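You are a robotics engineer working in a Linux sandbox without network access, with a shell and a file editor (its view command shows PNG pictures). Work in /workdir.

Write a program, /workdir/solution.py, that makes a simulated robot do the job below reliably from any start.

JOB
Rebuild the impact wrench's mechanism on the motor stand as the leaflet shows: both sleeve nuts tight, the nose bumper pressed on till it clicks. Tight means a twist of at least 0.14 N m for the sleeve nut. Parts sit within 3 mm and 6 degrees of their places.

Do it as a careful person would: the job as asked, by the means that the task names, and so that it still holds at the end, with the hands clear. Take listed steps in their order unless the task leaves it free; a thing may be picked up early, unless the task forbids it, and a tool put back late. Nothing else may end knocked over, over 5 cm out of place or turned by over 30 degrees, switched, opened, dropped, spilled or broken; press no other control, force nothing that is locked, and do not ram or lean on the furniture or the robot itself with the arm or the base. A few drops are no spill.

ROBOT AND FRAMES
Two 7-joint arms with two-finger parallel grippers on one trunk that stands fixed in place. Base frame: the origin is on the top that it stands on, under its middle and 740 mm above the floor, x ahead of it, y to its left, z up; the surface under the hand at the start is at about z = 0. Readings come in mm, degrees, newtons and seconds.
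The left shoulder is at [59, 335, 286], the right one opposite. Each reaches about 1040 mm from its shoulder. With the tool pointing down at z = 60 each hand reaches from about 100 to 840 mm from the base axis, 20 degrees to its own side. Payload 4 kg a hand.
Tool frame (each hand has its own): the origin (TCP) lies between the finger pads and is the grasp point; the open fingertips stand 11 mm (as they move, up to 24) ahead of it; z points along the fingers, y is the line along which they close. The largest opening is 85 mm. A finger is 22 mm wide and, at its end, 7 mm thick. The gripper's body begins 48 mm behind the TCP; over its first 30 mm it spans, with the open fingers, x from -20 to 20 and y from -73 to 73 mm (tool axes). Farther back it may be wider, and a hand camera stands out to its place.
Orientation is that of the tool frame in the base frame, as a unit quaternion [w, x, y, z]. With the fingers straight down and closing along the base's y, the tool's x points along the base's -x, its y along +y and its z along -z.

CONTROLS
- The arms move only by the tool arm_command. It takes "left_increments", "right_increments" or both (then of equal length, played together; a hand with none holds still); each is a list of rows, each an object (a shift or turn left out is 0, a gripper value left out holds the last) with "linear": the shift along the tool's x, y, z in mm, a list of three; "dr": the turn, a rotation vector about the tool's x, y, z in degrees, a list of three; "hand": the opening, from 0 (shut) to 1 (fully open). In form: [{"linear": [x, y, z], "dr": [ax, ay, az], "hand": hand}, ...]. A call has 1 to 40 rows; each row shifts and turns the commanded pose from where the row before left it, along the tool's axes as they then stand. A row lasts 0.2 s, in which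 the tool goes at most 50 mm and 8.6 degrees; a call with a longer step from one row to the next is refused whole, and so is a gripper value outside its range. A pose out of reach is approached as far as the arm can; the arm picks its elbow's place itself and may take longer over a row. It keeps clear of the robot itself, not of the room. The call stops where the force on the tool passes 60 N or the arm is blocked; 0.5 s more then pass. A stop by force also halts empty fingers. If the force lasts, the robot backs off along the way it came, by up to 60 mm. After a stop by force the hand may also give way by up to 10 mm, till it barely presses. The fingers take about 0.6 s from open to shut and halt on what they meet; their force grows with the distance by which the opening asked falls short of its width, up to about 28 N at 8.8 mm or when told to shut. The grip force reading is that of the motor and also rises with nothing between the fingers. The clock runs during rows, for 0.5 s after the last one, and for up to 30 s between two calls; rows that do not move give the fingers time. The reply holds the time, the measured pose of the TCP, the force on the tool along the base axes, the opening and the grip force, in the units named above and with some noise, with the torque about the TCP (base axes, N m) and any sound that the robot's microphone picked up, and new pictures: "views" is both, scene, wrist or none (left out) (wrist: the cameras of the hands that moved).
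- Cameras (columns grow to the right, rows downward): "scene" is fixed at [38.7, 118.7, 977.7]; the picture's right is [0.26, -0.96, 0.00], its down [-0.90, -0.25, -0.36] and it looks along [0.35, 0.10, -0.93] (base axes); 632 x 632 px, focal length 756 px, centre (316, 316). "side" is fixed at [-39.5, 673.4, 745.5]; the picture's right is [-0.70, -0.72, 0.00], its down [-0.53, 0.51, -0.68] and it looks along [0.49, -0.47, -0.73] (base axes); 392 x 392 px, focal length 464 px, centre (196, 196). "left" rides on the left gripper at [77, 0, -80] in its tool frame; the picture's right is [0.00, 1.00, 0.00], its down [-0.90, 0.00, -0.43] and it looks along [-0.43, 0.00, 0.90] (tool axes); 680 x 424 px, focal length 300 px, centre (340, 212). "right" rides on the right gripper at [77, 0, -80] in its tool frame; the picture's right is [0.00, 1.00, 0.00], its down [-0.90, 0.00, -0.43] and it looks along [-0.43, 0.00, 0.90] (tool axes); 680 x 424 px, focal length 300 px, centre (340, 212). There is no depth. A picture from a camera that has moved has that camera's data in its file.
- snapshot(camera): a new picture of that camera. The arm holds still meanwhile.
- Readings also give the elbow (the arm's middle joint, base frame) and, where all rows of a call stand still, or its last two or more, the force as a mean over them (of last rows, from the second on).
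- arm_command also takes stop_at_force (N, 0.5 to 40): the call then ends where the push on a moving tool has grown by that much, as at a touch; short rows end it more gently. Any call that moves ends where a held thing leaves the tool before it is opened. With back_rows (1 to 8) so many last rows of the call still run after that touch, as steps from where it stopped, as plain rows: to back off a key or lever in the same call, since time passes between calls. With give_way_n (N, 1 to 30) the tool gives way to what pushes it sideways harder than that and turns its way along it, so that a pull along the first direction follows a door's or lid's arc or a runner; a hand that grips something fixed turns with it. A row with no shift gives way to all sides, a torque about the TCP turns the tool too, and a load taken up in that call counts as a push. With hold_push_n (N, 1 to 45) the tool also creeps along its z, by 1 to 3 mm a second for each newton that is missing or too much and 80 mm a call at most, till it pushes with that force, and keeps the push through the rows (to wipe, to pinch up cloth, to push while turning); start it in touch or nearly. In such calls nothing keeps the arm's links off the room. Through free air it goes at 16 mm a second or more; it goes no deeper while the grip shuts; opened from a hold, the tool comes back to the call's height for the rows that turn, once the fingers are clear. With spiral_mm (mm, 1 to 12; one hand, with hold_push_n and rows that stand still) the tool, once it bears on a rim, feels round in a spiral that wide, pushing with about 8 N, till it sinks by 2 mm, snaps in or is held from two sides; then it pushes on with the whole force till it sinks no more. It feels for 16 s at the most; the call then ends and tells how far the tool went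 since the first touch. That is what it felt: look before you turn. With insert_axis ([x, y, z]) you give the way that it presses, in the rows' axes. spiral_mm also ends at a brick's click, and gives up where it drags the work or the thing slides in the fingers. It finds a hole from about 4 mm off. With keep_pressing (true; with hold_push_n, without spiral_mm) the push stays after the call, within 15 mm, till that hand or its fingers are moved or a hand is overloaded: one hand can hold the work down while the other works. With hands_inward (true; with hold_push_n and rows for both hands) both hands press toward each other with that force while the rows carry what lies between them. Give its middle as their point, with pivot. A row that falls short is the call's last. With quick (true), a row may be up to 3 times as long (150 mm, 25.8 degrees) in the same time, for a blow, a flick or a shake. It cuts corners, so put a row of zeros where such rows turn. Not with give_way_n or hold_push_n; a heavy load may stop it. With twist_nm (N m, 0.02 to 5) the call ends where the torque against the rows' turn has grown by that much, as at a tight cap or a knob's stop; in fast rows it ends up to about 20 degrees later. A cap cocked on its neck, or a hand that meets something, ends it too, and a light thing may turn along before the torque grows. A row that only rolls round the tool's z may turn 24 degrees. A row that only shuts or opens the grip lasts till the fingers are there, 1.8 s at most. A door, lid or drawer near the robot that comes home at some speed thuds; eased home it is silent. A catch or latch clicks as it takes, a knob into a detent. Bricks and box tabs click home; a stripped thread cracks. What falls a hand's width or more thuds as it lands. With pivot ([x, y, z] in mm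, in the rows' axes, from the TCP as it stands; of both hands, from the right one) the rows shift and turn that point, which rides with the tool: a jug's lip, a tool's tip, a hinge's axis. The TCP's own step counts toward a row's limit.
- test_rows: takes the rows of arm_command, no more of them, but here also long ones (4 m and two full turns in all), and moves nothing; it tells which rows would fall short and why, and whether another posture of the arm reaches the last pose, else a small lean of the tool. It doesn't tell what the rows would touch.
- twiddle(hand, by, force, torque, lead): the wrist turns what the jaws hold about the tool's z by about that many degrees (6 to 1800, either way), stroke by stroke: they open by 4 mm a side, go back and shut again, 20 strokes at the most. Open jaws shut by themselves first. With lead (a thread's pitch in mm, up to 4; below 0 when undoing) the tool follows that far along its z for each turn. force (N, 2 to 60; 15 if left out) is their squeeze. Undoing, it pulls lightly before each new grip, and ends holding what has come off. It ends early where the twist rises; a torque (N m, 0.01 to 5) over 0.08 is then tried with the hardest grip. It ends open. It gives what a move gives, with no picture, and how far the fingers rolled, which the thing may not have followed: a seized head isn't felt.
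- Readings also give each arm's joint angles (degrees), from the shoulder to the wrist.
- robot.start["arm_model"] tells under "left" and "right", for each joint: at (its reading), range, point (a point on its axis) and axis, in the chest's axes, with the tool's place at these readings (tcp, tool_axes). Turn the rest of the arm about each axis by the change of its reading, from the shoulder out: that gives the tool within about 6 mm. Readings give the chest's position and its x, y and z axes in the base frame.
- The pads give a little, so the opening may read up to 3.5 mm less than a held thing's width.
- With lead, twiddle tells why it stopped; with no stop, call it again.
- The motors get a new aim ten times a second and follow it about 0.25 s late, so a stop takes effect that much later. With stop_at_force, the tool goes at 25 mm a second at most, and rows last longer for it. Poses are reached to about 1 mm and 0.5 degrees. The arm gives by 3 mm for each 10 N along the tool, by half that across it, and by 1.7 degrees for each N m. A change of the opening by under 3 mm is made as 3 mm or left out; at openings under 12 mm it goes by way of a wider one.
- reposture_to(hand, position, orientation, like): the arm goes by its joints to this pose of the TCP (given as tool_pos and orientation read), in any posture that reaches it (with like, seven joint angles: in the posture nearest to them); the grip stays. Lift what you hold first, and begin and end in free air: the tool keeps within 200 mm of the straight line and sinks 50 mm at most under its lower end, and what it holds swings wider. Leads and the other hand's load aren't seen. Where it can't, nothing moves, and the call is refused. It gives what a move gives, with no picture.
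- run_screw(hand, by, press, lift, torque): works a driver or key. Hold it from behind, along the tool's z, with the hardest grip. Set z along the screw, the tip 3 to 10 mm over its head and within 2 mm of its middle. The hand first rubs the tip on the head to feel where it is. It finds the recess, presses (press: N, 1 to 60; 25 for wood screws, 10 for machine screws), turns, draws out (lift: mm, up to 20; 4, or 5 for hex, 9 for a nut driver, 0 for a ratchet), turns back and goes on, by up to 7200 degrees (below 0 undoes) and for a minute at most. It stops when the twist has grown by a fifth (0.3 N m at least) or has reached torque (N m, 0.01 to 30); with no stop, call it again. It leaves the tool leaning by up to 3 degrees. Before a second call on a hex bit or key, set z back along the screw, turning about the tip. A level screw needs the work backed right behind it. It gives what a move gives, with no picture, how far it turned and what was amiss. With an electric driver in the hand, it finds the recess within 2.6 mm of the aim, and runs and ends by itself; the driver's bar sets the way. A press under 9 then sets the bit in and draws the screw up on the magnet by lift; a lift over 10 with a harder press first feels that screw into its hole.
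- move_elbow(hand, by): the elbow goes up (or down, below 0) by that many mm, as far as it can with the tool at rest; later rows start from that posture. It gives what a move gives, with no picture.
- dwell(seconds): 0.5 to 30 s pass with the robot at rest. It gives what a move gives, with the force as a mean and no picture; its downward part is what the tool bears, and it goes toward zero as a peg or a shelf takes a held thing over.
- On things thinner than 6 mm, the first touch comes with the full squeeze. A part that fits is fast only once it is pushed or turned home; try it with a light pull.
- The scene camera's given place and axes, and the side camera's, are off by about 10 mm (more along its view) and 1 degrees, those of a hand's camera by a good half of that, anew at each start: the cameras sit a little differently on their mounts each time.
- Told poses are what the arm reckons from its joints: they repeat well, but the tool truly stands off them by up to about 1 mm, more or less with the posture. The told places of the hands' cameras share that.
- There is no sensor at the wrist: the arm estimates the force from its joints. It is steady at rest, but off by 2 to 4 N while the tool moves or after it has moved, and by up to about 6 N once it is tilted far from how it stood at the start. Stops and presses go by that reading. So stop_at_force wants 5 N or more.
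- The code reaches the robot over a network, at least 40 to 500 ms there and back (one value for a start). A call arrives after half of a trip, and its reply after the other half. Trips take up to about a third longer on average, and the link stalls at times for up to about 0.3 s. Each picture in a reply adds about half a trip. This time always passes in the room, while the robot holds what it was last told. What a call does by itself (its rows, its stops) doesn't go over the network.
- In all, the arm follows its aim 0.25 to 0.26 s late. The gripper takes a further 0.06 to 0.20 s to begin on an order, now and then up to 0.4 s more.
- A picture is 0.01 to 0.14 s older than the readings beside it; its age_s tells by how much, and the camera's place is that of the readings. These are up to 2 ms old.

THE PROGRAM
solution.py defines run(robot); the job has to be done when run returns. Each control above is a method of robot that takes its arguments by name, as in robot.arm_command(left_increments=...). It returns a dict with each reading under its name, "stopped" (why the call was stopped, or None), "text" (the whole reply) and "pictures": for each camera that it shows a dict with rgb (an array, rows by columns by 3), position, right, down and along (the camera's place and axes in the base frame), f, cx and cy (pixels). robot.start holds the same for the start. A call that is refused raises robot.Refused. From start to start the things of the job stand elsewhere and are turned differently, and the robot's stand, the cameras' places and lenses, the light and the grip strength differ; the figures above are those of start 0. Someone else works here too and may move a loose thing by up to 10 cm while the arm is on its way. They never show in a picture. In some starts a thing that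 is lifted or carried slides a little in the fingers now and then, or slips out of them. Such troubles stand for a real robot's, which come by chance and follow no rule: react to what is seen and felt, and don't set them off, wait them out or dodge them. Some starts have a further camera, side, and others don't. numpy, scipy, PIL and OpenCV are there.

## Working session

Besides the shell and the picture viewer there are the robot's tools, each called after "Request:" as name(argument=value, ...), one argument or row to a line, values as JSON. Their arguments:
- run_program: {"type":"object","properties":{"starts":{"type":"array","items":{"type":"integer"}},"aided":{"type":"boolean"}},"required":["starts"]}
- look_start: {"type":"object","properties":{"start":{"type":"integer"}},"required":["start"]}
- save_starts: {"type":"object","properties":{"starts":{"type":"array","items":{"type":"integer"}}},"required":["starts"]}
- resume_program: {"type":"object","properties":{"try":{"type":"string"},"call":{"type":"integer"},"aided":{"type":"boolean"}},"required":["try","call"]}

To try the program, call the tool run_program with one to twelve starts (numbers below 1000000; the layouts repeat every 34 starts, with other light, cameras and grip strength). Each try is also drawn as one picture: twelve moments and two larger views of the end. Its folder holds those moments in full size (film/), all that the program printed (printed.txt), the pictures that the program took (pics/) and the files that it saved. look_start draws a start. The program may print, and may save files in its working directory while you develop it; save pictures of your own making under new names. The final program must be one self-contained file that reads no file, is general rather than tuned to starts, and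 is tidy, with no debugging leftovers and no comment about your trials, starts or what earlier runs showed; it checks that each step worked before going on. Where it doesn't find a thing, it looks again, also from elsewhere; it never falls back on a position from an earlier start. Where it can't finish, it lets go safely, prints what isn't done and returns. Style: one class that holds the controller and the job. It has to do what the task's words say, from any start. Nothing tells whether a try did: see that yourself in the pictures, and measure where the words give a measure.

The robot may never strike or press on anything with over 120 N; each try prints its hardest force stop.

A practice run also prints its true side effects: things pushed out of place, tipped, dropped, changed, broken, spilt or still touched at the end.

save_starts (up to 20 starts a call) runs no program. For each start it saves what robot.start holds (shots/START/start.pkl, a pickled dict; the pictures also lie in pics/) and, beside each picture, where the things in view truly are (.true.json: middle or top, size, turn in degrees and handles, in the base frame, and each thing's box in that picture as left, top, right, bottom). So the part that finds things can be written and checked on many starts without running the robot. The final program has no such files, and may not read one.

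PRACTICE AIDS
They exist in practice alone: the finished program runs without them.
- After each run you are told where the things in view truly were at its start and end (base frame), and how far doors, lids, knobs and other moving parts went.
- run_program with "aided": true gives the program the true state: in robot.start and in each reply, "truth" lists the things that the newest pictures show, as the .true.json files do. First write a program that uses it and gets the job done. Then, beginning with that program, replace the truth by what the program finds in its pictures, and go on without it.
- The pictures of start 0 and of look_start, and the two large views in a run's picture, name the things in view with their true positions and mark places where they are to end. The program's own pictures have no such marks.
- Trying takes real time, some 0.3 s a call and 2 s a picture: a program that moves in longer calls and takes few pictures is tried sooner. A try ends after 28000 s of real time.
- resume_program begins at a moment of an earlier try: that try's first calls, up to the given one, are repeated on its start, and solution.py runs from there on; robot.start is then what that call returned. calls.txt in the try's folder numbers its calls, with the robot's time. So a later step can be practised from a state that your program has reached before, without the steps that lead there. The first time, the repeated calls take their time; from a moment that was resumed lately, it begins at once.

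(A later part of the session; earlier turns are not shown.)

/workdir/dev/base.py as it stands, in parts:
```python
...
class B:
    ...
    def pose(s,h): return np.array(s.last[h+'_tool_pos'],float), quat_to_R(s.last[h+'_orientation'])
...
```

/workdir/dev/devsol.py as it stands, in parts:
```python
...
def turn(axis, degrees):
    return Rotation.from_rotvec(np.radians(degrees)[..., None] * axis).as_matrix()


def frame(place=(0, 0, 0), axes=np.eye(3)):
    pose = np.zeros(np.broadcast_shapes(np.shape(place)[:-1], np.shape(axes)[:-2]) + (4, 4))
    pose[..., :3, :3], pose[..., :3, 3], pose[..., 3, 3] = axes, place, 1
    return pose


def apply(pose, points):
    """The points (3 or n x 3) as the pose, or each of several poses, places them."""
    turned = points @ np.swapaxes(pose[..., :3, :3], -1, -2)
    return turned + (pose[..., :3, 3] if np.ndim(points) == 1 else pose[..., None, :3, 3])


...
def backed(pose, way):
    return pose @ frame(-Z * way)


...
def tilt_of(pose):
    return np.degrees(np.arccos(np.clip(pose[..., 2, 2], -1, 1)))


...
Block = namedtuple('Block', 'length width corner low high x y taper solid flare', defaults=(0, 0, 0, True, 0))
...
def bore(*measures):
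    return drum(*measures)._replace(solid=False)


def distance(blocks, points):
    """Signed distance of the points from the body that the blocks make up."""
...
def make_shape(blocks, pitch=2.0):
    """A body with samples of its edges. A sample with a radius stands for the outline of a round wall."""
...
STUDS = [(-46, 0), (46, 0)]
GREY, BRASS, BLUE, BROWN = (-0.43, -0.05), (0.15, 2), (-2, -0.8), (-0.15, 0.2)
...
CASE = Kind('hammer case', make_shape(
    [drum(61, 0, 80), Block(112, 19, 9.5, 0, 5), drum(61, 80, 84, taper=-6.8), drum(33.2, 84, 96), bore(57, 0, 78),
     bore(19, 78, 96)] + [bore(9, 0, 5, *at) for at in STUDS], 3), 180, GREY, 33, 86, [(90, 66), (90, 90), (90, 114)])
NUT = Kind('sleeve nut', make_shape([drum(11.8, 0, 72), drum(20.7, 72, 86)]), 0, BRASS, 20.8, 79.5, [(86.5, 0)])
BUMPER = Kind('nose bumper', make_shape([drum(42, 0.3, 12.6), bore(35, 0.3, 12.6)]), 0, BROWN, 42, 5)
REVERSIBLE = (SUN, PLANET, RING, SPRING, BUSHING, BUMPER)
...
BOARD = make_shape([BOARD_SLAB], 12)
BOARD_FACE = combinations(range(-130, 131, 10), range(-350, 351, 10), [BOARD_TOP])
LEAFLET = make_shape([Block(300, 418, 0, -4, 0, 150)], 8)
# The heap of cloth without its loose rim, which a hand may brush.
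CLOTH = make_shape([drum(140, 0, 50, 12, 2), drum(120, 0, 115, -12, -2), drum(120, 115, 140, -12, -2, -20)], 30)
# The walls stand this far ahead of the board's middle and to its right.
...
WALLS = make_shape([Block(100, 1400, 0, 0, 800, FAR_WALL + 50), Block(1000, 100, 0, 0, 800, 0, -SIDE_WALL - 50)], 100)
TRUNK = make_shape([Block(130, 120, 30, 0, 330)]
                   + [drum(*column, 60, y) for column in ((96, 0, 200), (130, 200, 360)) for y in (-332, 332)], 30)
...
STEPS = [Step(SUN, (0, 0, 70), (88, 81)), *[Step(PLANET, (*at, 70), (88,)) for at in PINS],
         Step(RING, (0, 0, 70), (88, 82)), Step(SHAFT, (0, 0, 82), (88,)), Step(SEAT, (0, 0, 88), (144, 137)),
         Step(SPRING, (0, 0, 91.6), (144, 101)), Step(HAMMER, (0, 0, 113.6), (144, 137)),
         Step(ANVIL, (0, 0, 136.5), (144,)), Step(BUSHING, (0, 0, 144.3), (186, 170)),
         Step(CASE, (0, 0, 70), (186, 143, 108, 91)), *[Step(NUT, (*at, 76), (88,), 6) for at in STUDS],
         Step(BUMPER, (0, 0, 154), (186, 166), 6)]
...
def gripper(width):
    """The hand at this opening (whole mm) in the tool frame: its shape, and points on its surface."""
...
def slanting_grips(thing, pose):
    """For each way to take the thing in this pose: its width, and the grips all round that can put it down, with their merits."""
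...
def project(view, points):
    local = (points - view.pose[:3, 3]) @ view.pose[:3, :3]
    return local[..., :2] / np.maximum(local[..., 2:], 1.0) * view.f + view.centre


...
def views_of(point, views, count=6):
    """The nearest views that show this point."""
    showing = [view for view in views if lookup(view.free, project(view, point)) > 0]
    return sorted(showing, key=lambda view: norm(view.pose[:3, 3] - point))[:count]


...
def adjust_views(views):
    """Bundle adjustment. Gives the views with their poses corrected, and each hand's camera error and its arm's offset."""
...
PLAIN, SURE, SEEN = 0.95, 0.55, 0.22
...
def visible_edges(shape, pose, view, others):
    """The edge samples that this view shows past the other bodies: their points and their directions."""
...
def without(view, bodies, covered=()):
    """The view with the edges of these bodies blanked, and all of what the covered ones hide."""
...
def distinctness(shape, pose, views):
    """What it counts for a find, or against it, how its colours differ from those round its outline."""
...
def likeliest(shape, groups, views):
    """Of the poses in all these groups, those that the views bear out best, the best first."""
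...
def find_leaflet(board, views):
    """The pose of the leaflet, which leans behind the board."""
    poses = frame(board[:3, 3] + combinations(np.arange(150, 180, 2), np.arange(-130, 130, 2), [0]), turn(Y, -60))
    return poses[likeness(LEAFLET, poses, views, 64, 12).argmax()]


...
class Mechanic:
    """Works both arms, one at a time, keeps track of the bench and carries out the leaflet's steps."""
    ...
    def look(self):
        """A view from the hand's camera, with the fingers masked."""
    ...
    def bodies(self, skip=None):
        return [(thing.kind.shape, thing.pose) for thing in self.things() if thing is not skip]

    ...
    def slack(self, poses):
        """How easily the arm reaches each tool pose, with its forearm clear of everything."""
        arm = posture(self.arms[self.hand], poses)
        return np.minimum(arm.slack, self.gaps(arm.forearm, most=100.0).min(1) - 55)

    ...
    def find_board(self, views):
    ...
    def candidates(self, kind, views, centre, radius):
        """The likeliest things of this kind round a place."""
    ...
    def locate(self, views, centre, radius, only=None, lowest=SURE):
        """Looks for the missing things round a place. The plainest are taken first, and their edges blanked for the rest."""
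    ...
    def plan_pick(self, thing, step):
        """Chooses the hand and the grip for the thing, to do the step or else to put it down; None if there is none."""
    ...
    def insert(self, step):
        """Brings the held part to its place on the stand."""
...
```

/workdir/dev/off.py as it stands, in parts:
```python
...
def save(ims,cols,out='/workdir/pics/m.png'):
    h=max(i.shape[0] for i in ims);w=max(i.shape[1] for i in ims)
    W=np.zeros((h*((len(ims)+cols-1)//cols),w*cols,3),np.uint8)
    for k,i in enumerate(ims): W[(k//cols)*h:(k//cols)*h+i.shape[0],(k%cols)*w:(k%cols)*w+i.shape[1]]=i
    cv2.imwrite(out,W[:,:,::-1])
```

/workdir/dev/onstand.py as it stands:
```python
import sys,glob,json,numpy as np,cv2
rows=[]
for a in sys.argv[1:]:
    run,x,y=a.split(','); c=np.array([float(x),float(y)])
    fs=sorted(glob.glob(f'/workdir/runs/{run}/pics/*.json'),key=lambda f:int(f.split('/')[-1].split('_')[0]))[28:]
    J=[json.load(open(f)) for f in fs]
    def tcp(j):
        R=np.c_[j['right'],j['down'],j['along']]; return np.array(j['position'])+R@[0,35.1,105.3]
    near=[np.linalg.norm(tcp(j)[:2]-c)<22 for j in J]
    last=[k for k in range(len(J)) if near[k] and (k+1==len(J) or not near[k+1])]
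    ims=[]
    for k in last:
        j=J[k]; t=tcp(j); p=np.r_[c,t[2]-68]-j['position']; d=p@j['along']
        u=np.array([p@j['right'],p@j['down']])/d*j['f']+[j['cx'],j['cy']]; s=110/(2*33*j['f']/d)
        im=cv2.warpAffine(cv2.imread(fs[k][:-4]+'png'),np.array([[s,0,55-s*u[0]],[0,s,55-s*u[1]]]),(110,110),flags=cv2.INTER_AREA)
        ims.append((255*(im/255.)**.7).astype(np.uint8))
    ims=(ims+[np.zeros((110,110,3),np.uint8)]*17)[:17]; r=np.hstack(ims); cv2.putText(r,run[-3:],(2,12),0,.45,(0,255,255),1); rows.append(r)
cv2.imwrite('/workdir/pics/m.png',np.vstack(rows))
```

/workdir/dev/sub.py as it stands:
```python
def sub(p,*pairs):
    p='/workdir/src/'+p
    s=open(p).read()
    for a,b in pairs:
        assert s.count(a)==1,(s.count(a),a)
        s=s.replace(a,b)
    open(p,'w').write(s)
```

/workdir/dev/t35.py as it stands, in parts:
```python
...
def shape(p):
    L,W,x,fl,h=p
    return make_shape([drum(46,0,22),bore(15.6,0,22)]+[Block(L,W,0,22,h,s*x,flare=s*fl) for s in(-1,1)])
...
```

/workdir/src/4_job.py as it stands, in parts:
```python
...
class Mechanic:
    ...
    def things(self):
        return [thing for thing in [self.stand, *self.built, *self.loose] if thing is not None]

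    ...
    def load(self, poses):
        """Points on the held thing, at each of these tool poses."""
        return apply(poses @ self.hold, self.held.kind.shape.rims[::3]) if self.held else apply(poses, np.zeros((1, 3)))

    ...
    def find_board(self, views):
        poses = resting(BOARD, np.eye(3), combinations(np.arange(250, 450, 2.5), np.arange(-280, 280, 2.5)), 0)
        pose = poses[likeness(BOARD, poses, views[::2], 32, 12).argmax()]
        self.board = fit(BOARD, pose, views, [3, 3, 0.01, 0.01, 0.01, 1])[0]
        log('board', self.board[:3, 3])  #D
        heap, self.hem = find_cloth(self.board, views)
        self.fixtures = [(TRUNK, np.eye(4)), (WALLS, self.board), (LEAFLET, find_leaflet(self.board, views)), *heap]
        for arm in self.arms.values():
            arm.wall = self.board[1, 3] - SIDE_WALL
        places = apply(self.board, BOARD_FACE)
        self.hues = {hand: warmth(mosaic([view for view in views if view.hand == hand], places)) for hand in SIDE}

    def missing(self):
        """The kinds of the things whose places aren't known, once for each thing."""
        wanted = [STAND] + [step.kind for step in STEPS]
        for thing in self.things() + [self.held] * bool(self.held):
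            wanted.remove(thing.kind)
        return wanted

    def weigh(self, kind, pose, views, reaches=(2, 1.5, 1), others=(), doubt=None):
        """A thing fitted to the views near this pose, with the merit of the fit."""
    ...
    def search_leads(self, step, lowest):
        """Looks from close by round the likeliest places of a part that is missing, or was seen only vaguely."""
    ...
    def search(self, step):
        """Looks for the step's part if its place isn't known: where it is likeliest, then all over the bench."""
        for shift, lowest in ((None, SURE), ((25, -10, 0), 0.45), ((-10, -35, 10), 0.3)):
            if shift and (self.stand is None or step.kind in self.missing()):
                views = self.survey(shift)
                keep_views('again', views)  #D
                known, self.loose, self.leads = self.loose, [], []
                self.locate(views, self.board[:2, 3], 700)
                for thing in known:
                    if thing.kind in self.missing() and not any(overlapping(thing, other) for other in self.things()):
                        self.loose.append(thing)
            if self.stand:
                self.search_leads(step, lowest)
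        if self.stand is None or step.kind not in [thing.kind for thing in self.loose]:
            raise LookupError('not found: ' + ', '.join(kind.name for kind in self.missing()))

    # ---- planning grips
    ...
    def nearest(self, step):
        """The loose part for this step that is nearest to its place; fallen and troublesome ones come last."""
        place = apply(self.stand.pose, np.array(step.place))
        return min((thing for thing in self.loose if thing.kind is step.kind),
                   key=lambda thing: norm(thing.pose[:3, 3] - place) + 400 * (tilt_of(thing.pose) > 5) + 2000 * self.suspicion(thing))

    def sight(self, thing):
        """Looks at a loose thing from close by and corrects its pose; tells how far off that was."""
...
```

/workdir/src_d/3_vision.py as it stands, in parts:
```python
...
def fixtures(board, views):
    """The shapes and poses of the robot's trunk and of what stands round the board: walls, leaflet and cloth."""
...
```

```bash
cd /workdir && python3 - <<'E'
import cv2,numpy as np,glob,json
fs=sorted(glob.glob('runs/051_start1051/pics/*.json'),key=lambda f:int(f.split('/')[-1].split('_')[0]))
c=np.array([519,-36,46.]); L=[]
for f in fs:
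    j=json.load(open(f)); p=c-j['position']; d=p@j['along']
    u=np.array([p@j['right'],p@j['down']])/d*j['f']+[j['cx'],j['cy']]
    n=int(f.split('/')[-1].split('_')[0])
    if n>700 and d>0 and 60<u[0]<620 and 40<u[1]<380 and d<380: L.append((n,f,u,d))
print([(n,f.split('_')[-1][0],int(d)) for n,f,u,d in L], len(fs))
T=[]
for n,f,u,d in L[:: max(1,len(L)//12)][:12]:
    s=d/300*1.25
    im=cv2.warpAffine(cv2.imread(f[:-4]+'png'),np.array([[s,0,125-s*u[0]],[0,s,125-s*u[1]]]),(250,250)); cv2.putText(im,str(n),(2,14),0,.5,(0,255,255),1); T.append(im)
T+=[np.zeros((250,250,3),np.uint8)]*(12-len(T))
cv2.imwrite('pics/a.png',np.vstack([np.hstack(T[:6]),np.hstack(T[6:])]))
E
```

```text
[(705, 'r', 312), (721, 'r', 312), (723, 'r', 296), (728, 'r', 289), (732, 'r', 229), (734, 'r', 201), (738, 'r', 205), (743, 'r', 233), (746, 'r', 352), (766, 'r', 369), (774, 'l', 340), (776, 'l', 378), (780, 'l', 378), (794, 'l', 360), (816, 'r', 188), (820, 'r', 134), (831, 'r', 335), (842, 'r', 239), (848, 'r', 247), (850, 'r', 240), (853, 'r', 188), (856, 'r', 192), (859, 'r', 350), (880, 'r', 369), (887, 'l', 339), (889, 'l', 378), (907, 'l', 362), (941, 'r', 233), (945, 'r', 243), (947, 'r', 170), (975, 'r', 352), (996, 'r', 369), (1003, 'l', 338), (1005, 'l', 378), (1023, 'l', 362), (1059, 'r', 237), (1065, 'r', 221), (1088, 'r', 374), (1115, 'l', 363), (1136, 'l', 372)] 309
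```

View /workdir/pics/a.png

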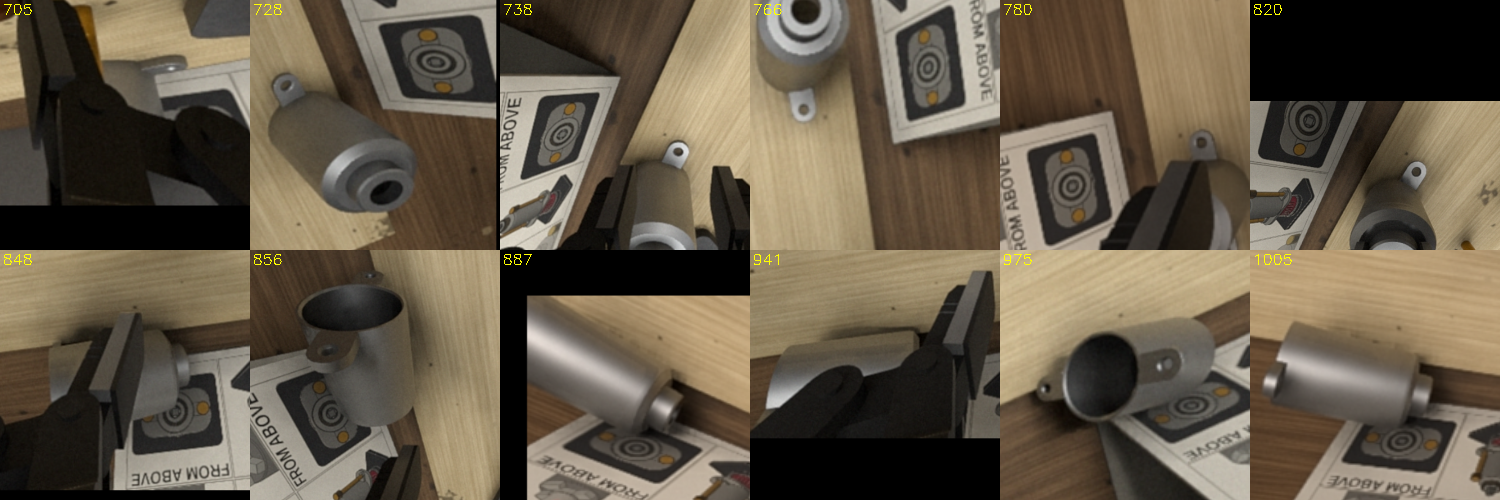

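```bash
cd /workdir && python3 dev/onstand.py 051_start1052,362,-63 051_start1055,285,88 051_start1057,347,192 051_start1073,359,54 051_start1079,381,64 && python3 -c "
import cv2; im=cv2.imread('/workdir/pics/m.png'); cv2.imwrite('/workdir/pics/m.png',im[:,:880])" && cat > dev/r1051.py <<'E'
import sys,glob,json,time,os,pickle
sys.path.insert(0,'/workdir/dev'); os.chdir('/tmp/w')
import numpy as np
from PIL import Image
import devsol as S
from devsol import *
RUN='051_start1051'
start=pickle.load(open(sorted(glob.glob('/workdir/shots/*/start.pkl'))[0],'rb'))
class R:
    Refused=KeyError
    def snapshot(s,camera): return {'pictures':{camera:s.p}}
r=R(); r.start=start
j=Mechanic(r)
num=lambda f:int(os.path.basename(f).split('_')[0])
files=sorted(glob.glob(f'/workdir/runs/{RUN}/pics/*.json'),key=num)
def load(f):
    r.p=json.load(open(f)); r.p['rgb']=np.array(Image.open(f[:-4]+'png').convert('RGB')); j.hand=f.split('_')[-1][:-5]; return j.look()
def pics(a,b): return [load(f) for f in files if a<=num(f)<=b]
V=[load(f) for f in files[4:28]]
V,j.errors=adjust_views(V)
j.find_board(V)
j.locate(V,j.board[:2,3],480)
j.loose=[t for t in j.loose if t.kind in (NUT,BUMPER)]
j.built=[SimpleNamespace(kind=s.kind,pose=j.stand.pose@frame(s.place)) for s in STEPS[:11]]
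S.LOG=sys.stdout
print('board',j.board[:3,3],'leaflet',j.fixtures[2][1][:3,3])
for a,b in((848,856),(859,912)):
    views=pics(a,b); rest=[without(v,j.bodies(),[j.fixtures[2]]) for v in views]
    F=sorted(j.candidates(CASE,rest,np.array([500,-36.]),100),key=lambda t:-t.merit)
    print(len(views),[(apply(t.pose,CASE.shape.middle).round().tolist(),round(float(tilt_of(t.pose))),round(t.merit,2)) for t in F[:3]])
t=F[0]; j.loose.append(t); print(t.pose.round(2)); j.hand='right'
for width,grips,merits in slanting_grips(t,t.pose):
    tools=t.pose@grips; sl=np.minimum(j.slack(tools),j.slack(backed(tools,60)))>3
    ok=sl&(distance(CASE.shape.blocks,apply(grips,gripper(round(width+4))[1])).min(1)>.7)
    room=np.array([min(j.room(backed(T,w),width+7,t) for w in(0,15,60)) for T in tools[ok]])
    print('width',width,len(grips),sl.sum(),ok.sum(),np.sort(room)[::-1][:5] if len(room) else '')
print(j.plan_pick(t,STEPS[11]))
E
python3 dev/r1051.py
```

```text
board [366.28 164.33   0.  ] leaflet [536.28 154.33   0.  ]
4 [([548.0, -134.0, 30.0], 90, np.float64(0.24)), ([555.0, 41.0, 31.0], 90, np.float64(0.2)), ([427.0, -104.0, 42.0], 90, np.float64(0.14))]
24 [([475.0, -47.0, 43.0], 88, np.float64(0.15)), ([548.0, 66.0, 31.0], 82, np.float64(0.14)), ([491.0, 35.0, 42.0], 85, np.float64(0.12))]
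[[ -0.01  -0.03   1.   427.46]
 [  0.91  -0.42   0.   -47.4 ]
 [  0.42   0.91   0.03  41.16]
 [  0.     0.     0.     1.  ]]
width 61 3510 1992 1397 [33. 33. 33. 33. 33.]
width 33.2 3510 1927 168 [22.83 21.5  20.15 19.5  19.21]
plan hammer case right False pitch 80 pick 8 w 61 73 merit 13.2
namespace(pose=array([[ -0.01,  -0.03,   1.  , 427.46],
       [  0.91,  -0.42,   0.  , -47.4 ],
       [  0.42,   0.91,   0.03,  41.16],
       [  0.  ,   0.  ,   0.  ,   1.  ]]), grip=array([[-0.07, -0.91, -0.42,  6.61],
       [-0.16,  0.42, -0.89, 14.19],
       [ 0.98,  0.  , -0.17, 42.76],
       [ 0.  ,  0.  ,  0.  ,  1.  ]]), width=61, opening=73, merit=np.float64(13.15750165347154), hand='right', square=False)
```

View /workdir/pics/m.png

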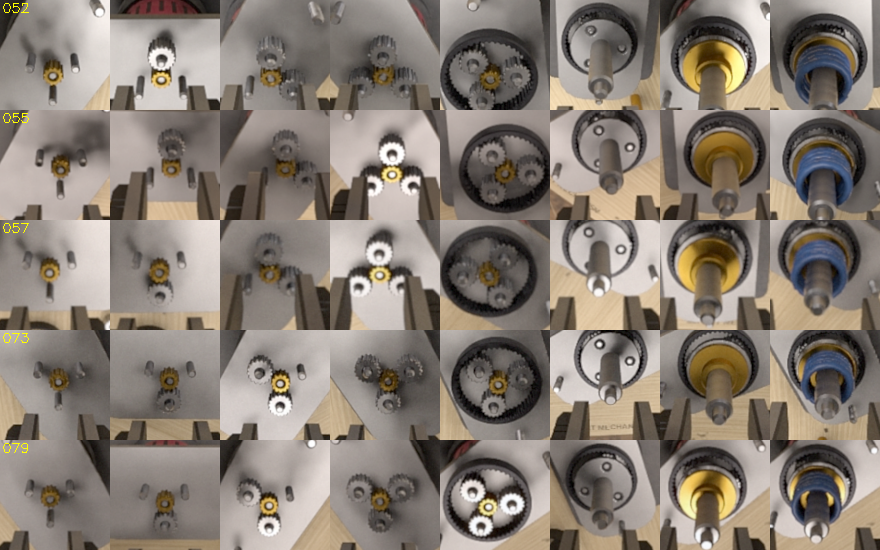

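```bash
cd /workdir && python3 - <<'E'
s=open('dev/r1051.py').read()
a=s.index('for a,b in((848'); b=s.index('t=F[0]')
s=s[:a]+'''views=pics(859,912)
P=np.array([frame(np.array([x,y,z])-(ax@CASE.shape.middle),ax) for ax in [turn(Z,yaw)@turn(Y,tl)@turn(Z,ro) for yaw in range(76,105,4) for tl in (84,90,96) for ro in range(0,180,12)] for x in range(510,531,4) for y in range(-44,-27,4) for z in (32,36,40,44)])
near=views_of(np.array([519,-36,40.]),views)
F=[j.weigh(CASE,p,views,(4,3,2,1.5,1)) for p in likeliest(CASE.shape,[P],list(map(coarse,near)))[:10]]
F.sort(key=lambda t:-t.merit); print([(apply(t.pose,CASE.shape.middle).round().tolist(),round(t.merit,2)) for t in F[:3]])
print('rest',j.weigh(CASE,F[0].pose,[without(v,j.bodies(),[j.fixtures[2]]) for v in near]).merit)
'''+s[b:]
open('dev/r1051b.py','w').write(s)
E
python3 dev/r1051b.py
```

```text
board [366.28 164.33   0.  ] leaflet [536.28 154.33   0.  ]
[([521.0, -35.0, 41.0], np.float64(0.35)), ([521.0, -35.0, 41.0], np.float64(0.35)), ([521.0, -35.0, 40.0], np.float64(0.35))]
rest 0.30317429876564905
[[ -0.17   0.97   0.18 512.4 ]
 [  0.24  -0.14   0.96 -81.44]
 [  0.95   0.21  -0.21  50.61]
 [  0.     0.     0.     1.  ]]
width 61 3132 1908 1607 [19.66 19.66 19.26 19.24 18.98]
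width 33.2 3132 1690 103 [5.56 3.85 3.08 2.3  2.23]
plan hammer case right False pitch 70 pick 44 w 61 73 merit 11.2
namespace(pose=array([[ -0.17,   0.97,   0.18, 512.4 ],
       [  0.24,  -0.14,   0.96, -81.44],
       [  0.95,   0.21,  -0.21,  50.61],
       [  0.  ,   0.  ,   0.  ,   1.  ]]), grip=array([[-0.33,  0.3 , -0.9 , 14.24],
       [ 0.1 ,  0.95,  0.28, -4.51],
       [ 0.94,  0.  , -0.34, 45.44],
       [ 0.  ,  0.  ,  0.  ,  1.  ]]), width=61, opening=73, merit=np.float64(11.187201205917766), hand='right', square=False)
```

```bash
cd /workdir && python3 - <<'E'
s=open('dev/r1051.py').read()
a=s.index('for a,b in((848')
open('dev/r1051h.py','w').write(s[:a])
open('dev/r1051c.py','w').write("exec(open('/workdir/dev/r1051h.py').read())\n"+'''
views=pics(859,912); close=pics(842,856)
P=np.array([frame(np.array([x,y,z])-(ax@CASE.shape.middle),ax) for ax in [turn(Z,yaw)@turn(Y,tl)@turn(Z,ro) for yaw in range(70,105,4) for tl in (96,101,106,111) for ro in range(-48,49,8)] for x in range(510,531,4) for y in range(-44,-27,4) for z in (36,40,44,48)])
near=views_of(np.array([519,-36,40.]),views+close,8)
F=[j.weigh(CASE,p,near,(4,3,2,1.5,1)) for p in likeliest(CASE.shape,[P],list(map(coarse,near)))[:40:2]]
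F.sort(key=lambda t:-t.merit); print([(apply(t.pose,CASE.shape.middle).round().tolist(),round(t.merit,2)) for t in F[:3]])
t=F[0]; print(Rotation.from_matrix(t.pose[:3,:3]).as_euler('ZYZ',degrees=True),'lowest',apply(t.pose,CASE.shape.rims)[:,2].min())
for n,vs in(('survey',views),('close',close)):
    print(n,j.weigh(CASE,t.pose,vs).merit,j.weigh(CASE,t.pose,[without(v,j.bodies(),[j.fixtures[2]]) for v in vs]).merit,distinctness(CASE.shape,t.pose,vs))
T=[]
for v in near[:4]:
    u=project(v,apply(t.pose,CASE.shape.middle)); k=norm(v.pose[:3,3]-[519,-36,40])/125
    im=cv2.warpAffine(v.image,np.array([[k,0,175-k*u[0]],[0,k,175-k*u[1]]]),(350,350))
    for p in project(v,apply(t.pose,visible_edges(CASE.shape,t.pose,v,())[0])): cv2.circle(im,tuple(np.int32((p-u)*k+175).tolist()),1,(255,0,0),-1)
    T.append(im)
Image.fromarray(np.hstack(T)).save('/workdir/pics/a.png')
''')
E
python3 dev/r1051c.py
```

```text
board [366.28 164.33   0.  ] leaflet [536.28 154.33   0.  ]
[([519.0, -36.0, 47.0], np.float64(0.55)), ([519.0, -36.0, 47.0], np.float64(0.54)), ([520.0, -36.0, 47.0], np.float64(0.54))]
[ 75.56 113.39  -3.47] lowest 6.190178221050175
survey 0.7069498173728934 0.6292512679769429 0.03925169
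close 0.5184143976962827 0.40195733750003004 0.05920669
```

View /workdir/pics/a.png

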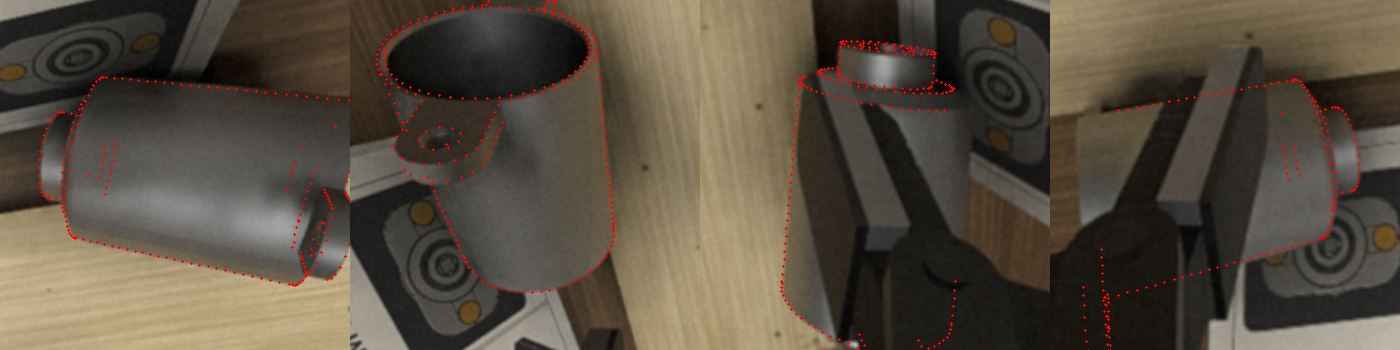

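```bash
cd /workdir && cat > dev/r1051d.py <<'E'
exec(open('/workdir/dev/r1051h.py').read())
base=list(j.loose); old=list(CASE.lying)
sets={'close1':(842,856),'survey1':(859,912),'close2':(935,950),'survey2':(952,1030),'close3':(1050,1070),'survey3':(1072,1140)}
sets={k:pics(*v)[-24:] for k,v in sets.items()}
for extra in ([(108,0)],[(110,0),(105,33),(105,147)]):
    CASE.lying[:]=old+extra; print(extra)
    for n,views in sets.items():
        t0=time.time(); rest=[without(v,j.bodies(),[j.fixtures[2]]) for v in views]
        F=sorted(j.candidates(CASE,rest,np.array([480,-26.]),150),key=lambda t:-t.merit)
        print(' ',n,len(views),[(apply(t.pose,CASE.shape.middle).round().tolist(),round(float(tilt_of(t.pose))),round(float(t.merit),2)) for t in F[:3]],round(time.time()-t0),'s',flush=True)
E
python3 dev/r1051d.py
```

```text
board [366.28 164.33   0.  ] leaflet [536.28 154.33   0.  ]
[(108, 0)]
  close1 5 [([564.0, -141.0, 40.0], 105, 0.3), ([548.0, -142.0, 30.0], 90, 0.21), ([614.0, -124.0, 40.0], 107, 0.19)] 4 s
  survey1 24 [([520.0, -36.0, 42.0], 114, 0.5), ([551.0, 70.0, 30.0], 77, 0.49), ([551.0, 95.0, 30.0], 77, 0.36)] 8 s
  close2 4 [([554.0, 70.0, 31.0], 89, 0.47), ([554.0, 97.0, 31.0], 89, 0.44), ([554.0, 123.0, 31.0], 89, 0.37)] 4 s
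  survey2 24 [([520.0, -36.0, 42.0], 113, 0.49), ([551.0, 74.0, 31.0], 77, 0.47), ([551.0, 96.0, 30.0], 77, 0.34)] 8 s
  close3 4 [([555.0, 43.0, 31.0], 91, 0.75), ([555.0, 71.0, 31.0], 91, 0.59), ([554.0, 120.0, 31.0], 91, 0.52)] 4 s
  survey3 24 [([443.0, 52.0, 52.0], 108, 0.45), ([443.0, 28.0, 52.0], 108, 0.34), ([557.0, 87.0, 31.0], 88, 0.29)] 9 s
[(110, 0), (105, 33), (105, 147)]
  close1 5 [([563.0, -135.0, 38.0], 105, 0.37), ([563.0, 56.0, 38.0], 105, 0.24), ([563.0, 122.0, 38.0], 105, 0.23)] 6 s
  survey1 24 [([551.0, 70.0, 30.0], 77, 0.49), ([520.0, -36.0, 42.0], 114, 0.48), ([551.0, 95.0, 30.0], 77, 0.36)] 10 s
  close2 4 [([554.0, 70.0, 31.0], 89, 0.47), ([554.0, 97.0, 31.0], 89, 0.44), ([554.0, 123.0, 31.0], 89, 0.37)] 4 s
  survey2 24 [([551.0, 74.0, 31.0], 77, 0.47), ([520.0, -36.0, 42.0], 113, 0.47), ([551.0, 96.0, 30.0], 77, 0.34)] 10 s
  close3 4 [([555.0, 43.0, 31.0], 91, 0.75), ([555.0, 71.0, 31.0], 91, 0.59), ([554.0, 120.0, 31.0], 91, 0.52)] 5 s
  survey3 24 [([443.0, 54.0, 52.0], 108, 0.45), ([444.0, 28.0, 52.0], 108, 0.34), ([557.0, 87.0, 31.0], 88, 0.29)] 10 s
```

```bash
cd /workdir && python3 - <<'E'
exec(open('/workdir/dev/sub.py').read())
sub('1_head.py',
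('''bore(19, 78, 96)] + [bore(9, 0, 5, *at) for at in STUDS], 3), 180, GREY, 33, 86, [(90, 66), (90, 90), (90, 114)])
''','''bore(19, 78, 96)] + [bore(9, 0, 5, *at) for at in STUDS], 3),
    180, GREY, 33, 86, [(90, 66), (90, 90), (90, 114), (108, 0)])
'''),
('''LEAFLET = make_shape([Block(300, 418, 0, -4, 0, 150)], 8)
''','''LEAFLET = make_shape([Block(300, 418, 0, -4, 0, 150)], 8)
LEAFLET_PROP = make_shape([Block(300, 418, 0, -100, -2, 150)], 60)
'''))
sub('4_job.py',
('''        self.fixtures = [(TRUNK, np.eye(4)), (WALLS, self.board), (LEAFLET, find_leaflet(self.board, views)), *heap]
''','''        leaflet = find_leaflet(self.board, views)
        self.fixtures = [(TRUNK, np.eye(4)), (WALLS, self.board), (LEAFLET, leaflet), (LEAFLET_PROP, leaflet), *heap]
'''))
E
python3 build.py && cp solution.py dev/devsol.py && cp dev/final_i.py solution.py
cat > dev/r1051e.py <<'E'
exec(open('/workdir/dev/r1051h.py').read())
base=list(j.loose)
sets={'close1':(842,856),'survey1':(859,912),'survey2':(952,1030),'close3':(1050,1070),'survey3':(1072,1140)}
for n,v in sets.items():
    views=pics(*v)[-24:]; rest=[without(v,j.bodies(),[j.fixtures[2]]) for v in views]
    F=sorted(j.candidates(CASE,rest,np.array([480,-26.]),150),key=lambda t:-t.merit)
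    print(' ',n,len(views),[(apply(t.pose,CASE.shape.middle).round().tolist(),round(float(tilt_of(t.pose))),round(float(t.merit),2)) for t in F[:3]],flush=True)
    if n=='survey1':
        j.loose=[]; S.LOG=open('/tmp/w/l.txt','w'); j.locate(views,j.board[:2,3],700); S.LOG=sys.stdout
        print('   found',[(t.kind.name,round(float(t.merit),2)) for t in j.loose],'leads',[p.round().tolist() for k,p in j.leads if k is CASE][:4])
        j.loose=base+[F[0]]; j.plan_pick(F[0],STEPS[11]); j.loose=list(base)
E
cat > dev/reg.py <<'E'
import sys
src=open('/workdir/dev/r1051h.py').read()
src=src[:src.index('j.loose=[t for')]
for RUN_ in sys.argv[1:]:
    exec(src.replace("RUN='051_start1051'",f"RUN='{RUN_}'"))
    print(RUN_,'missing',[k.name for k in j.missing()],sorted((round(float(t.merit),2),t.kind.name,apply(t.pose,t.kind.shape.middle).round().astype(int).tolist()) for t in j.things())[:3],[(t.kind.name,apply(t.pose,t.kind.shape.middle).round().astype(int).tolist(),j.plan_pick(t,next(s for s in STEPS if s.kind is t.kind)) is not None) for t in j.loose if t.pose[0,3]>485 or t.kind is CASE],flush=True)
E
(OMP_NUM_THREADS=1 python3 dev/reg.py 047_start1020 051_start1079 047_start1040 > /tmp/reg.txt 2>&1 &) ; OMP_NUM_THREADS=1 python3 dev/r1051e.py; while pgrep -f dev/reg.py >/dev/null; do sleep 3; done; cat /tmp/reg.txt
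```

```text
dev 1773 lines
board [366.28 164.33   0.  ] leaflet [536.28 154.33   0.  ]
  close1 5 [([564.0, -141.0, 40.0], 105, 0.3), ([548.0, -142.0, 30.0], 90, 0.21), ([614.0, -124.0, 40.0], 107, 0.19)]
  survey1 24 [([520.0, -36.0, 42.0], 114, 0.5), ([329.0, -150.0, 42.0], 86, 0.21), ([404.0, -150.0, 42.0], 86, 0.18)]
   found [('sleeve nut', 1.18), ('sleeve nut', 1.13), ('nose bumper', 0.82)] leads [[405.0, 603.0], [496.0, 646.0], [432.0, 654.0], [103.0, 721.0]]
plan hammer case right False pitch 80 pick 45 w 61 73 merit 10.5
  survey2 24 [([520.0, -36.0, 42.0], 113, 0.49), ([329.0, -150.0, 42.0], 86, 0.24), ([403.0, -150.0, 42.0], 86, 0.19)]
  close3 4 [([459.0, 97.0, 43.0], 89, 0.37), ([391.0, -130.0, 42.0], 89, 0.31), ([459.0, 66.0, 43.0], 89, 0.3)]
  survey3 24 [([443.0, 52.0, 52.0], 108, 0.45), ([521.0, -36.0, 41.0], 113, 0.34), ([443.0, 28.0, 52.0], 108, 0.34)]
047_start1020 missing [] [(0.92, 'anvil', [238, -116, 37]), (0.99, 'bronze bushing', [212, -4, 14]), (1.06, 'impact hammer', [532, 418, 15])] [('hammer case', [445, -26, 60], True), ('impact hammer', [532, 418, 15], True)]
051_start1079 missing [] [(0.63, 'cam shaft', [528, 319, 31]), (0.77, 'spring seat', [223, 356, 17]), (0.94, 'anvil', [207, -103, 24])] [('hammer case', [443, -71, 60], True), ('cam shaft', [528, 319, 31], True)]
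047_start1040 missing [] [(0.87, 'planet gear', [375, 538, 6]), (0.91, 'spring seat', [220, 418, 16]), (0.99, 'anvil', [248, 93, 36])] [('hammer spring', [546, 408, 10], True), ('hammer case', [446, -25, 60], True)]
```

```bash
cd /workdir && grep -E "not hammer case" /tmp/w/l.txt | head -12; cat > dev/r1051f.py <<'E'
exec(open('/workdir/dev/r1051h.py').read())
v=eval(sys.argv[1]); views=pics(*v)[-24:]
for blank in (0,1):
    rest=[without(v,j.bodies()+[(BOARD,j.board)]*blank,[j.fixtures[2]]) for v in views]
    for c,rad in(((480,-26.),150),(j.board[:2,3],700))[:2-blank]:
        F=sorted(j.candidates(CASE,rest,np.array(c),rad),key=lambda t:-t.merit)
        print(blank,rad,[(apply(t.pose,CASE.shape.middle).round().astype(int).tolist(),round(float(t.merit),2)) for t in F[:6]],flush=True)
E
(OMP_NUM_THREADS=1 python3 dev/r1051f.py "(952,1030)" > /tmp/f2.txt &); OMP_NUM_THREADS=1 python3 dev/r1051f.py "(859,912)"; while pgrep -f r1051f.py >/dev/null; do sleep 2; done; cat /tmp/f2.txt
```

```text
board [366.28 164.33   0.  ] leaflet [536.28 154.33   0.  ]
0 150 [([520, -36, 42], 0.5), ([329, -150, 42], 0.21), ([404, -150, 42], 0.18), ([361, -150, 42], 0.17), ([433, -150, 42], 0.12), ([448, 50, 52], 0.11)]
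0 700 [([301, 398, 52], 0.15), ([293, 454, 52], 0.14), ([419, -245, 31], 0.13), ([444, 462, 51], 0.08), ([181, -34, 30], 0.07), ([288, 104, 52], 0.04)]
1 150 [([520, -36, 42], 0.45), ([491, 94, 43], 0.22), ([475, -47, 43], 0.15), ([491, 40, 42], 0.08), ([490, 67, 43], 0.06), ([492, 117, 42], 0.05)]
board [366.28 164.33   0.  ] leaflet [536.28 154.33   0.  ]
0 150 [([520, -36, 42], 0.49), ([329, -150, 42], 0.24), ([403, -150, 42], 0.19), ([361, -150, 42], 0.17), ([432, -150, 43], 0.12), ([448, 53, 52], 0.1)]
0 700 [([443, 427, 51], 0.25), ([443, 453, 52], 0.17), ([299, 413, 52], 0.14), ([293, 453, 52], 0.13), ([181, -34, 31], 0.09), ([181, 34, 30], 0.02)]
1 150 [([520, -36, 42], 0.46), ([491, 94, 43], 0.22), ([492, 36, 42], 0.13), ([476, -44, 42], 0.1), ([490, 67, 42], 0.07), ([492, 118, 42], 0.05)]
```

```bash
cd /workdir && python3 - <<'E'
exec(open('/workdir/dev/sub.py').read())
sub('4_job.py',
('''        for shift, lowest in ((None, SURE), ((25, -10, 0), 0.45), ((-10, -35, 10), 0.3)):
            if shift''','''        lost_at, views = next((place for kind, place in self.leads if kind is step.kind), None), []
        for shift, lowest in ((None, SURE), ((25, -10, 0), 0.45), ((-10, -35, 10), 0.3)):
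            if shift'''),
('''                self.search_leads(step, lowest)
''','''                self.search_leads(step, lowest)
                if views and lost_at is not None:
                    self.locate(views, lost_at, 150, step.kind, lowest)
'''))
E
python3 build.py && cp solution.py dev/devsol.py && cp dev/final_i.py solution.py
cat > dev/r1051g.py <<'E'
exec(open('/workdir/dev/r1051h.py').read())
sets=iter([(859,912),(952,1030)])
j.survey=lambda shift: pics(*next(sets))[-24:]
j.search_leads=lambda step,lowest: print('leads',lowest)
S.keep_views=lambda *a:None
j.leads=[(CASE,np.array([473,-26.]))]
j.search(STEPS[11]); print([k.name for k in j.missing()])
t=j.nearest(STEPS[11]); j.plan_pick(t,STEPS[11])
for v in pics(848,856):
    j.look=lambda v=v:v; p=t.pose
    try: j.sight(t)
    except RuntimeError as e: print(e); j.loose.append(t); j.doubted=[]
    t.pose=p
E
python3 dev/r1051g.py | grep -v -E "  not|pic"; python3 build.py final && cp solution.py dev/final_j.py && rm -rf src_j && cp -r src src_j && diff dev/final_i.py solution.py
```

```text
dev 1776 lines
board [366.28 164.33   0.  ] leaflet [536.28 154.33   0.  ]
leads 0.55
found sleeve nut [358.5  24.   55. ] 0 1.18
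found sleeve nut [358.4 -45.1  55. ] 0 1.13
found nose bumper [151.7 -63.3   6.2] 0 0.82
leads 0.45
found hammer case [520.1 -36.1  41.9] 114 0.45
leads 0.3
[]
sight hammer case [ 0.61 -0.41  0.06  0.63 -0.71 -2.44] 0.3 0.26 0.04
it is no longer where it was
sight hammer case [ 8.03 -6.46  1.43 -1.82 -0.5   0.23] 0.22 0.3 0.02
it is no longer where it was
sight hammer case [-0.53 -0.44 -0.41  0.71  0.81 -1.12] 0.29 0.34 0.03
it is no longer where it was
sight hammer case [0.49 1.03 0.47 0.01 0.33 0.04] 0.4 0.45 0.05
final 1668 lines
188c188,189
<      bore(19, 78, 96)] + [bore(9, 0, 5, *at) for at in STUDS], 3), 180, GREY, 33, 86, [(90, 66), (90, 90), (90, 114)])
---
>      bore(19, 78, 96)] + [bore(9, 0, 5, *at) for at in STUDS], 3),
>     180, GREY, 33, 86, [(90, 66), (90, 90), (90, 114), (108, 0)])
196a198
> LEAFLET_PROP = make_shape([Block(300, 418, 0, -100, -2, 150)], 60)
1052c1054,1055
<         self.fixtures = [(TRUNK, np.eye(4)), (WALLS, self.board), (LEAFLET, find_leaflet(self.board, views)), *heap]
---
>         leaflet = find_leaflet(self.board, views)
>         self.fixtures = [(TRUNK, np.eye(4)), (WALLS, self.board), (LEAFLET, leaflet), (LEAFLET_PROP, leaflet), *heap]
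1183a1187
>         lost_at, views = next((place for kind, place in self.leads if kind is step.kind), None), []
1193a1198,1199
>                 if views and lost_at is not None:
>                     self.locate(views, lost_at, 150, step.kind, lowest)
```

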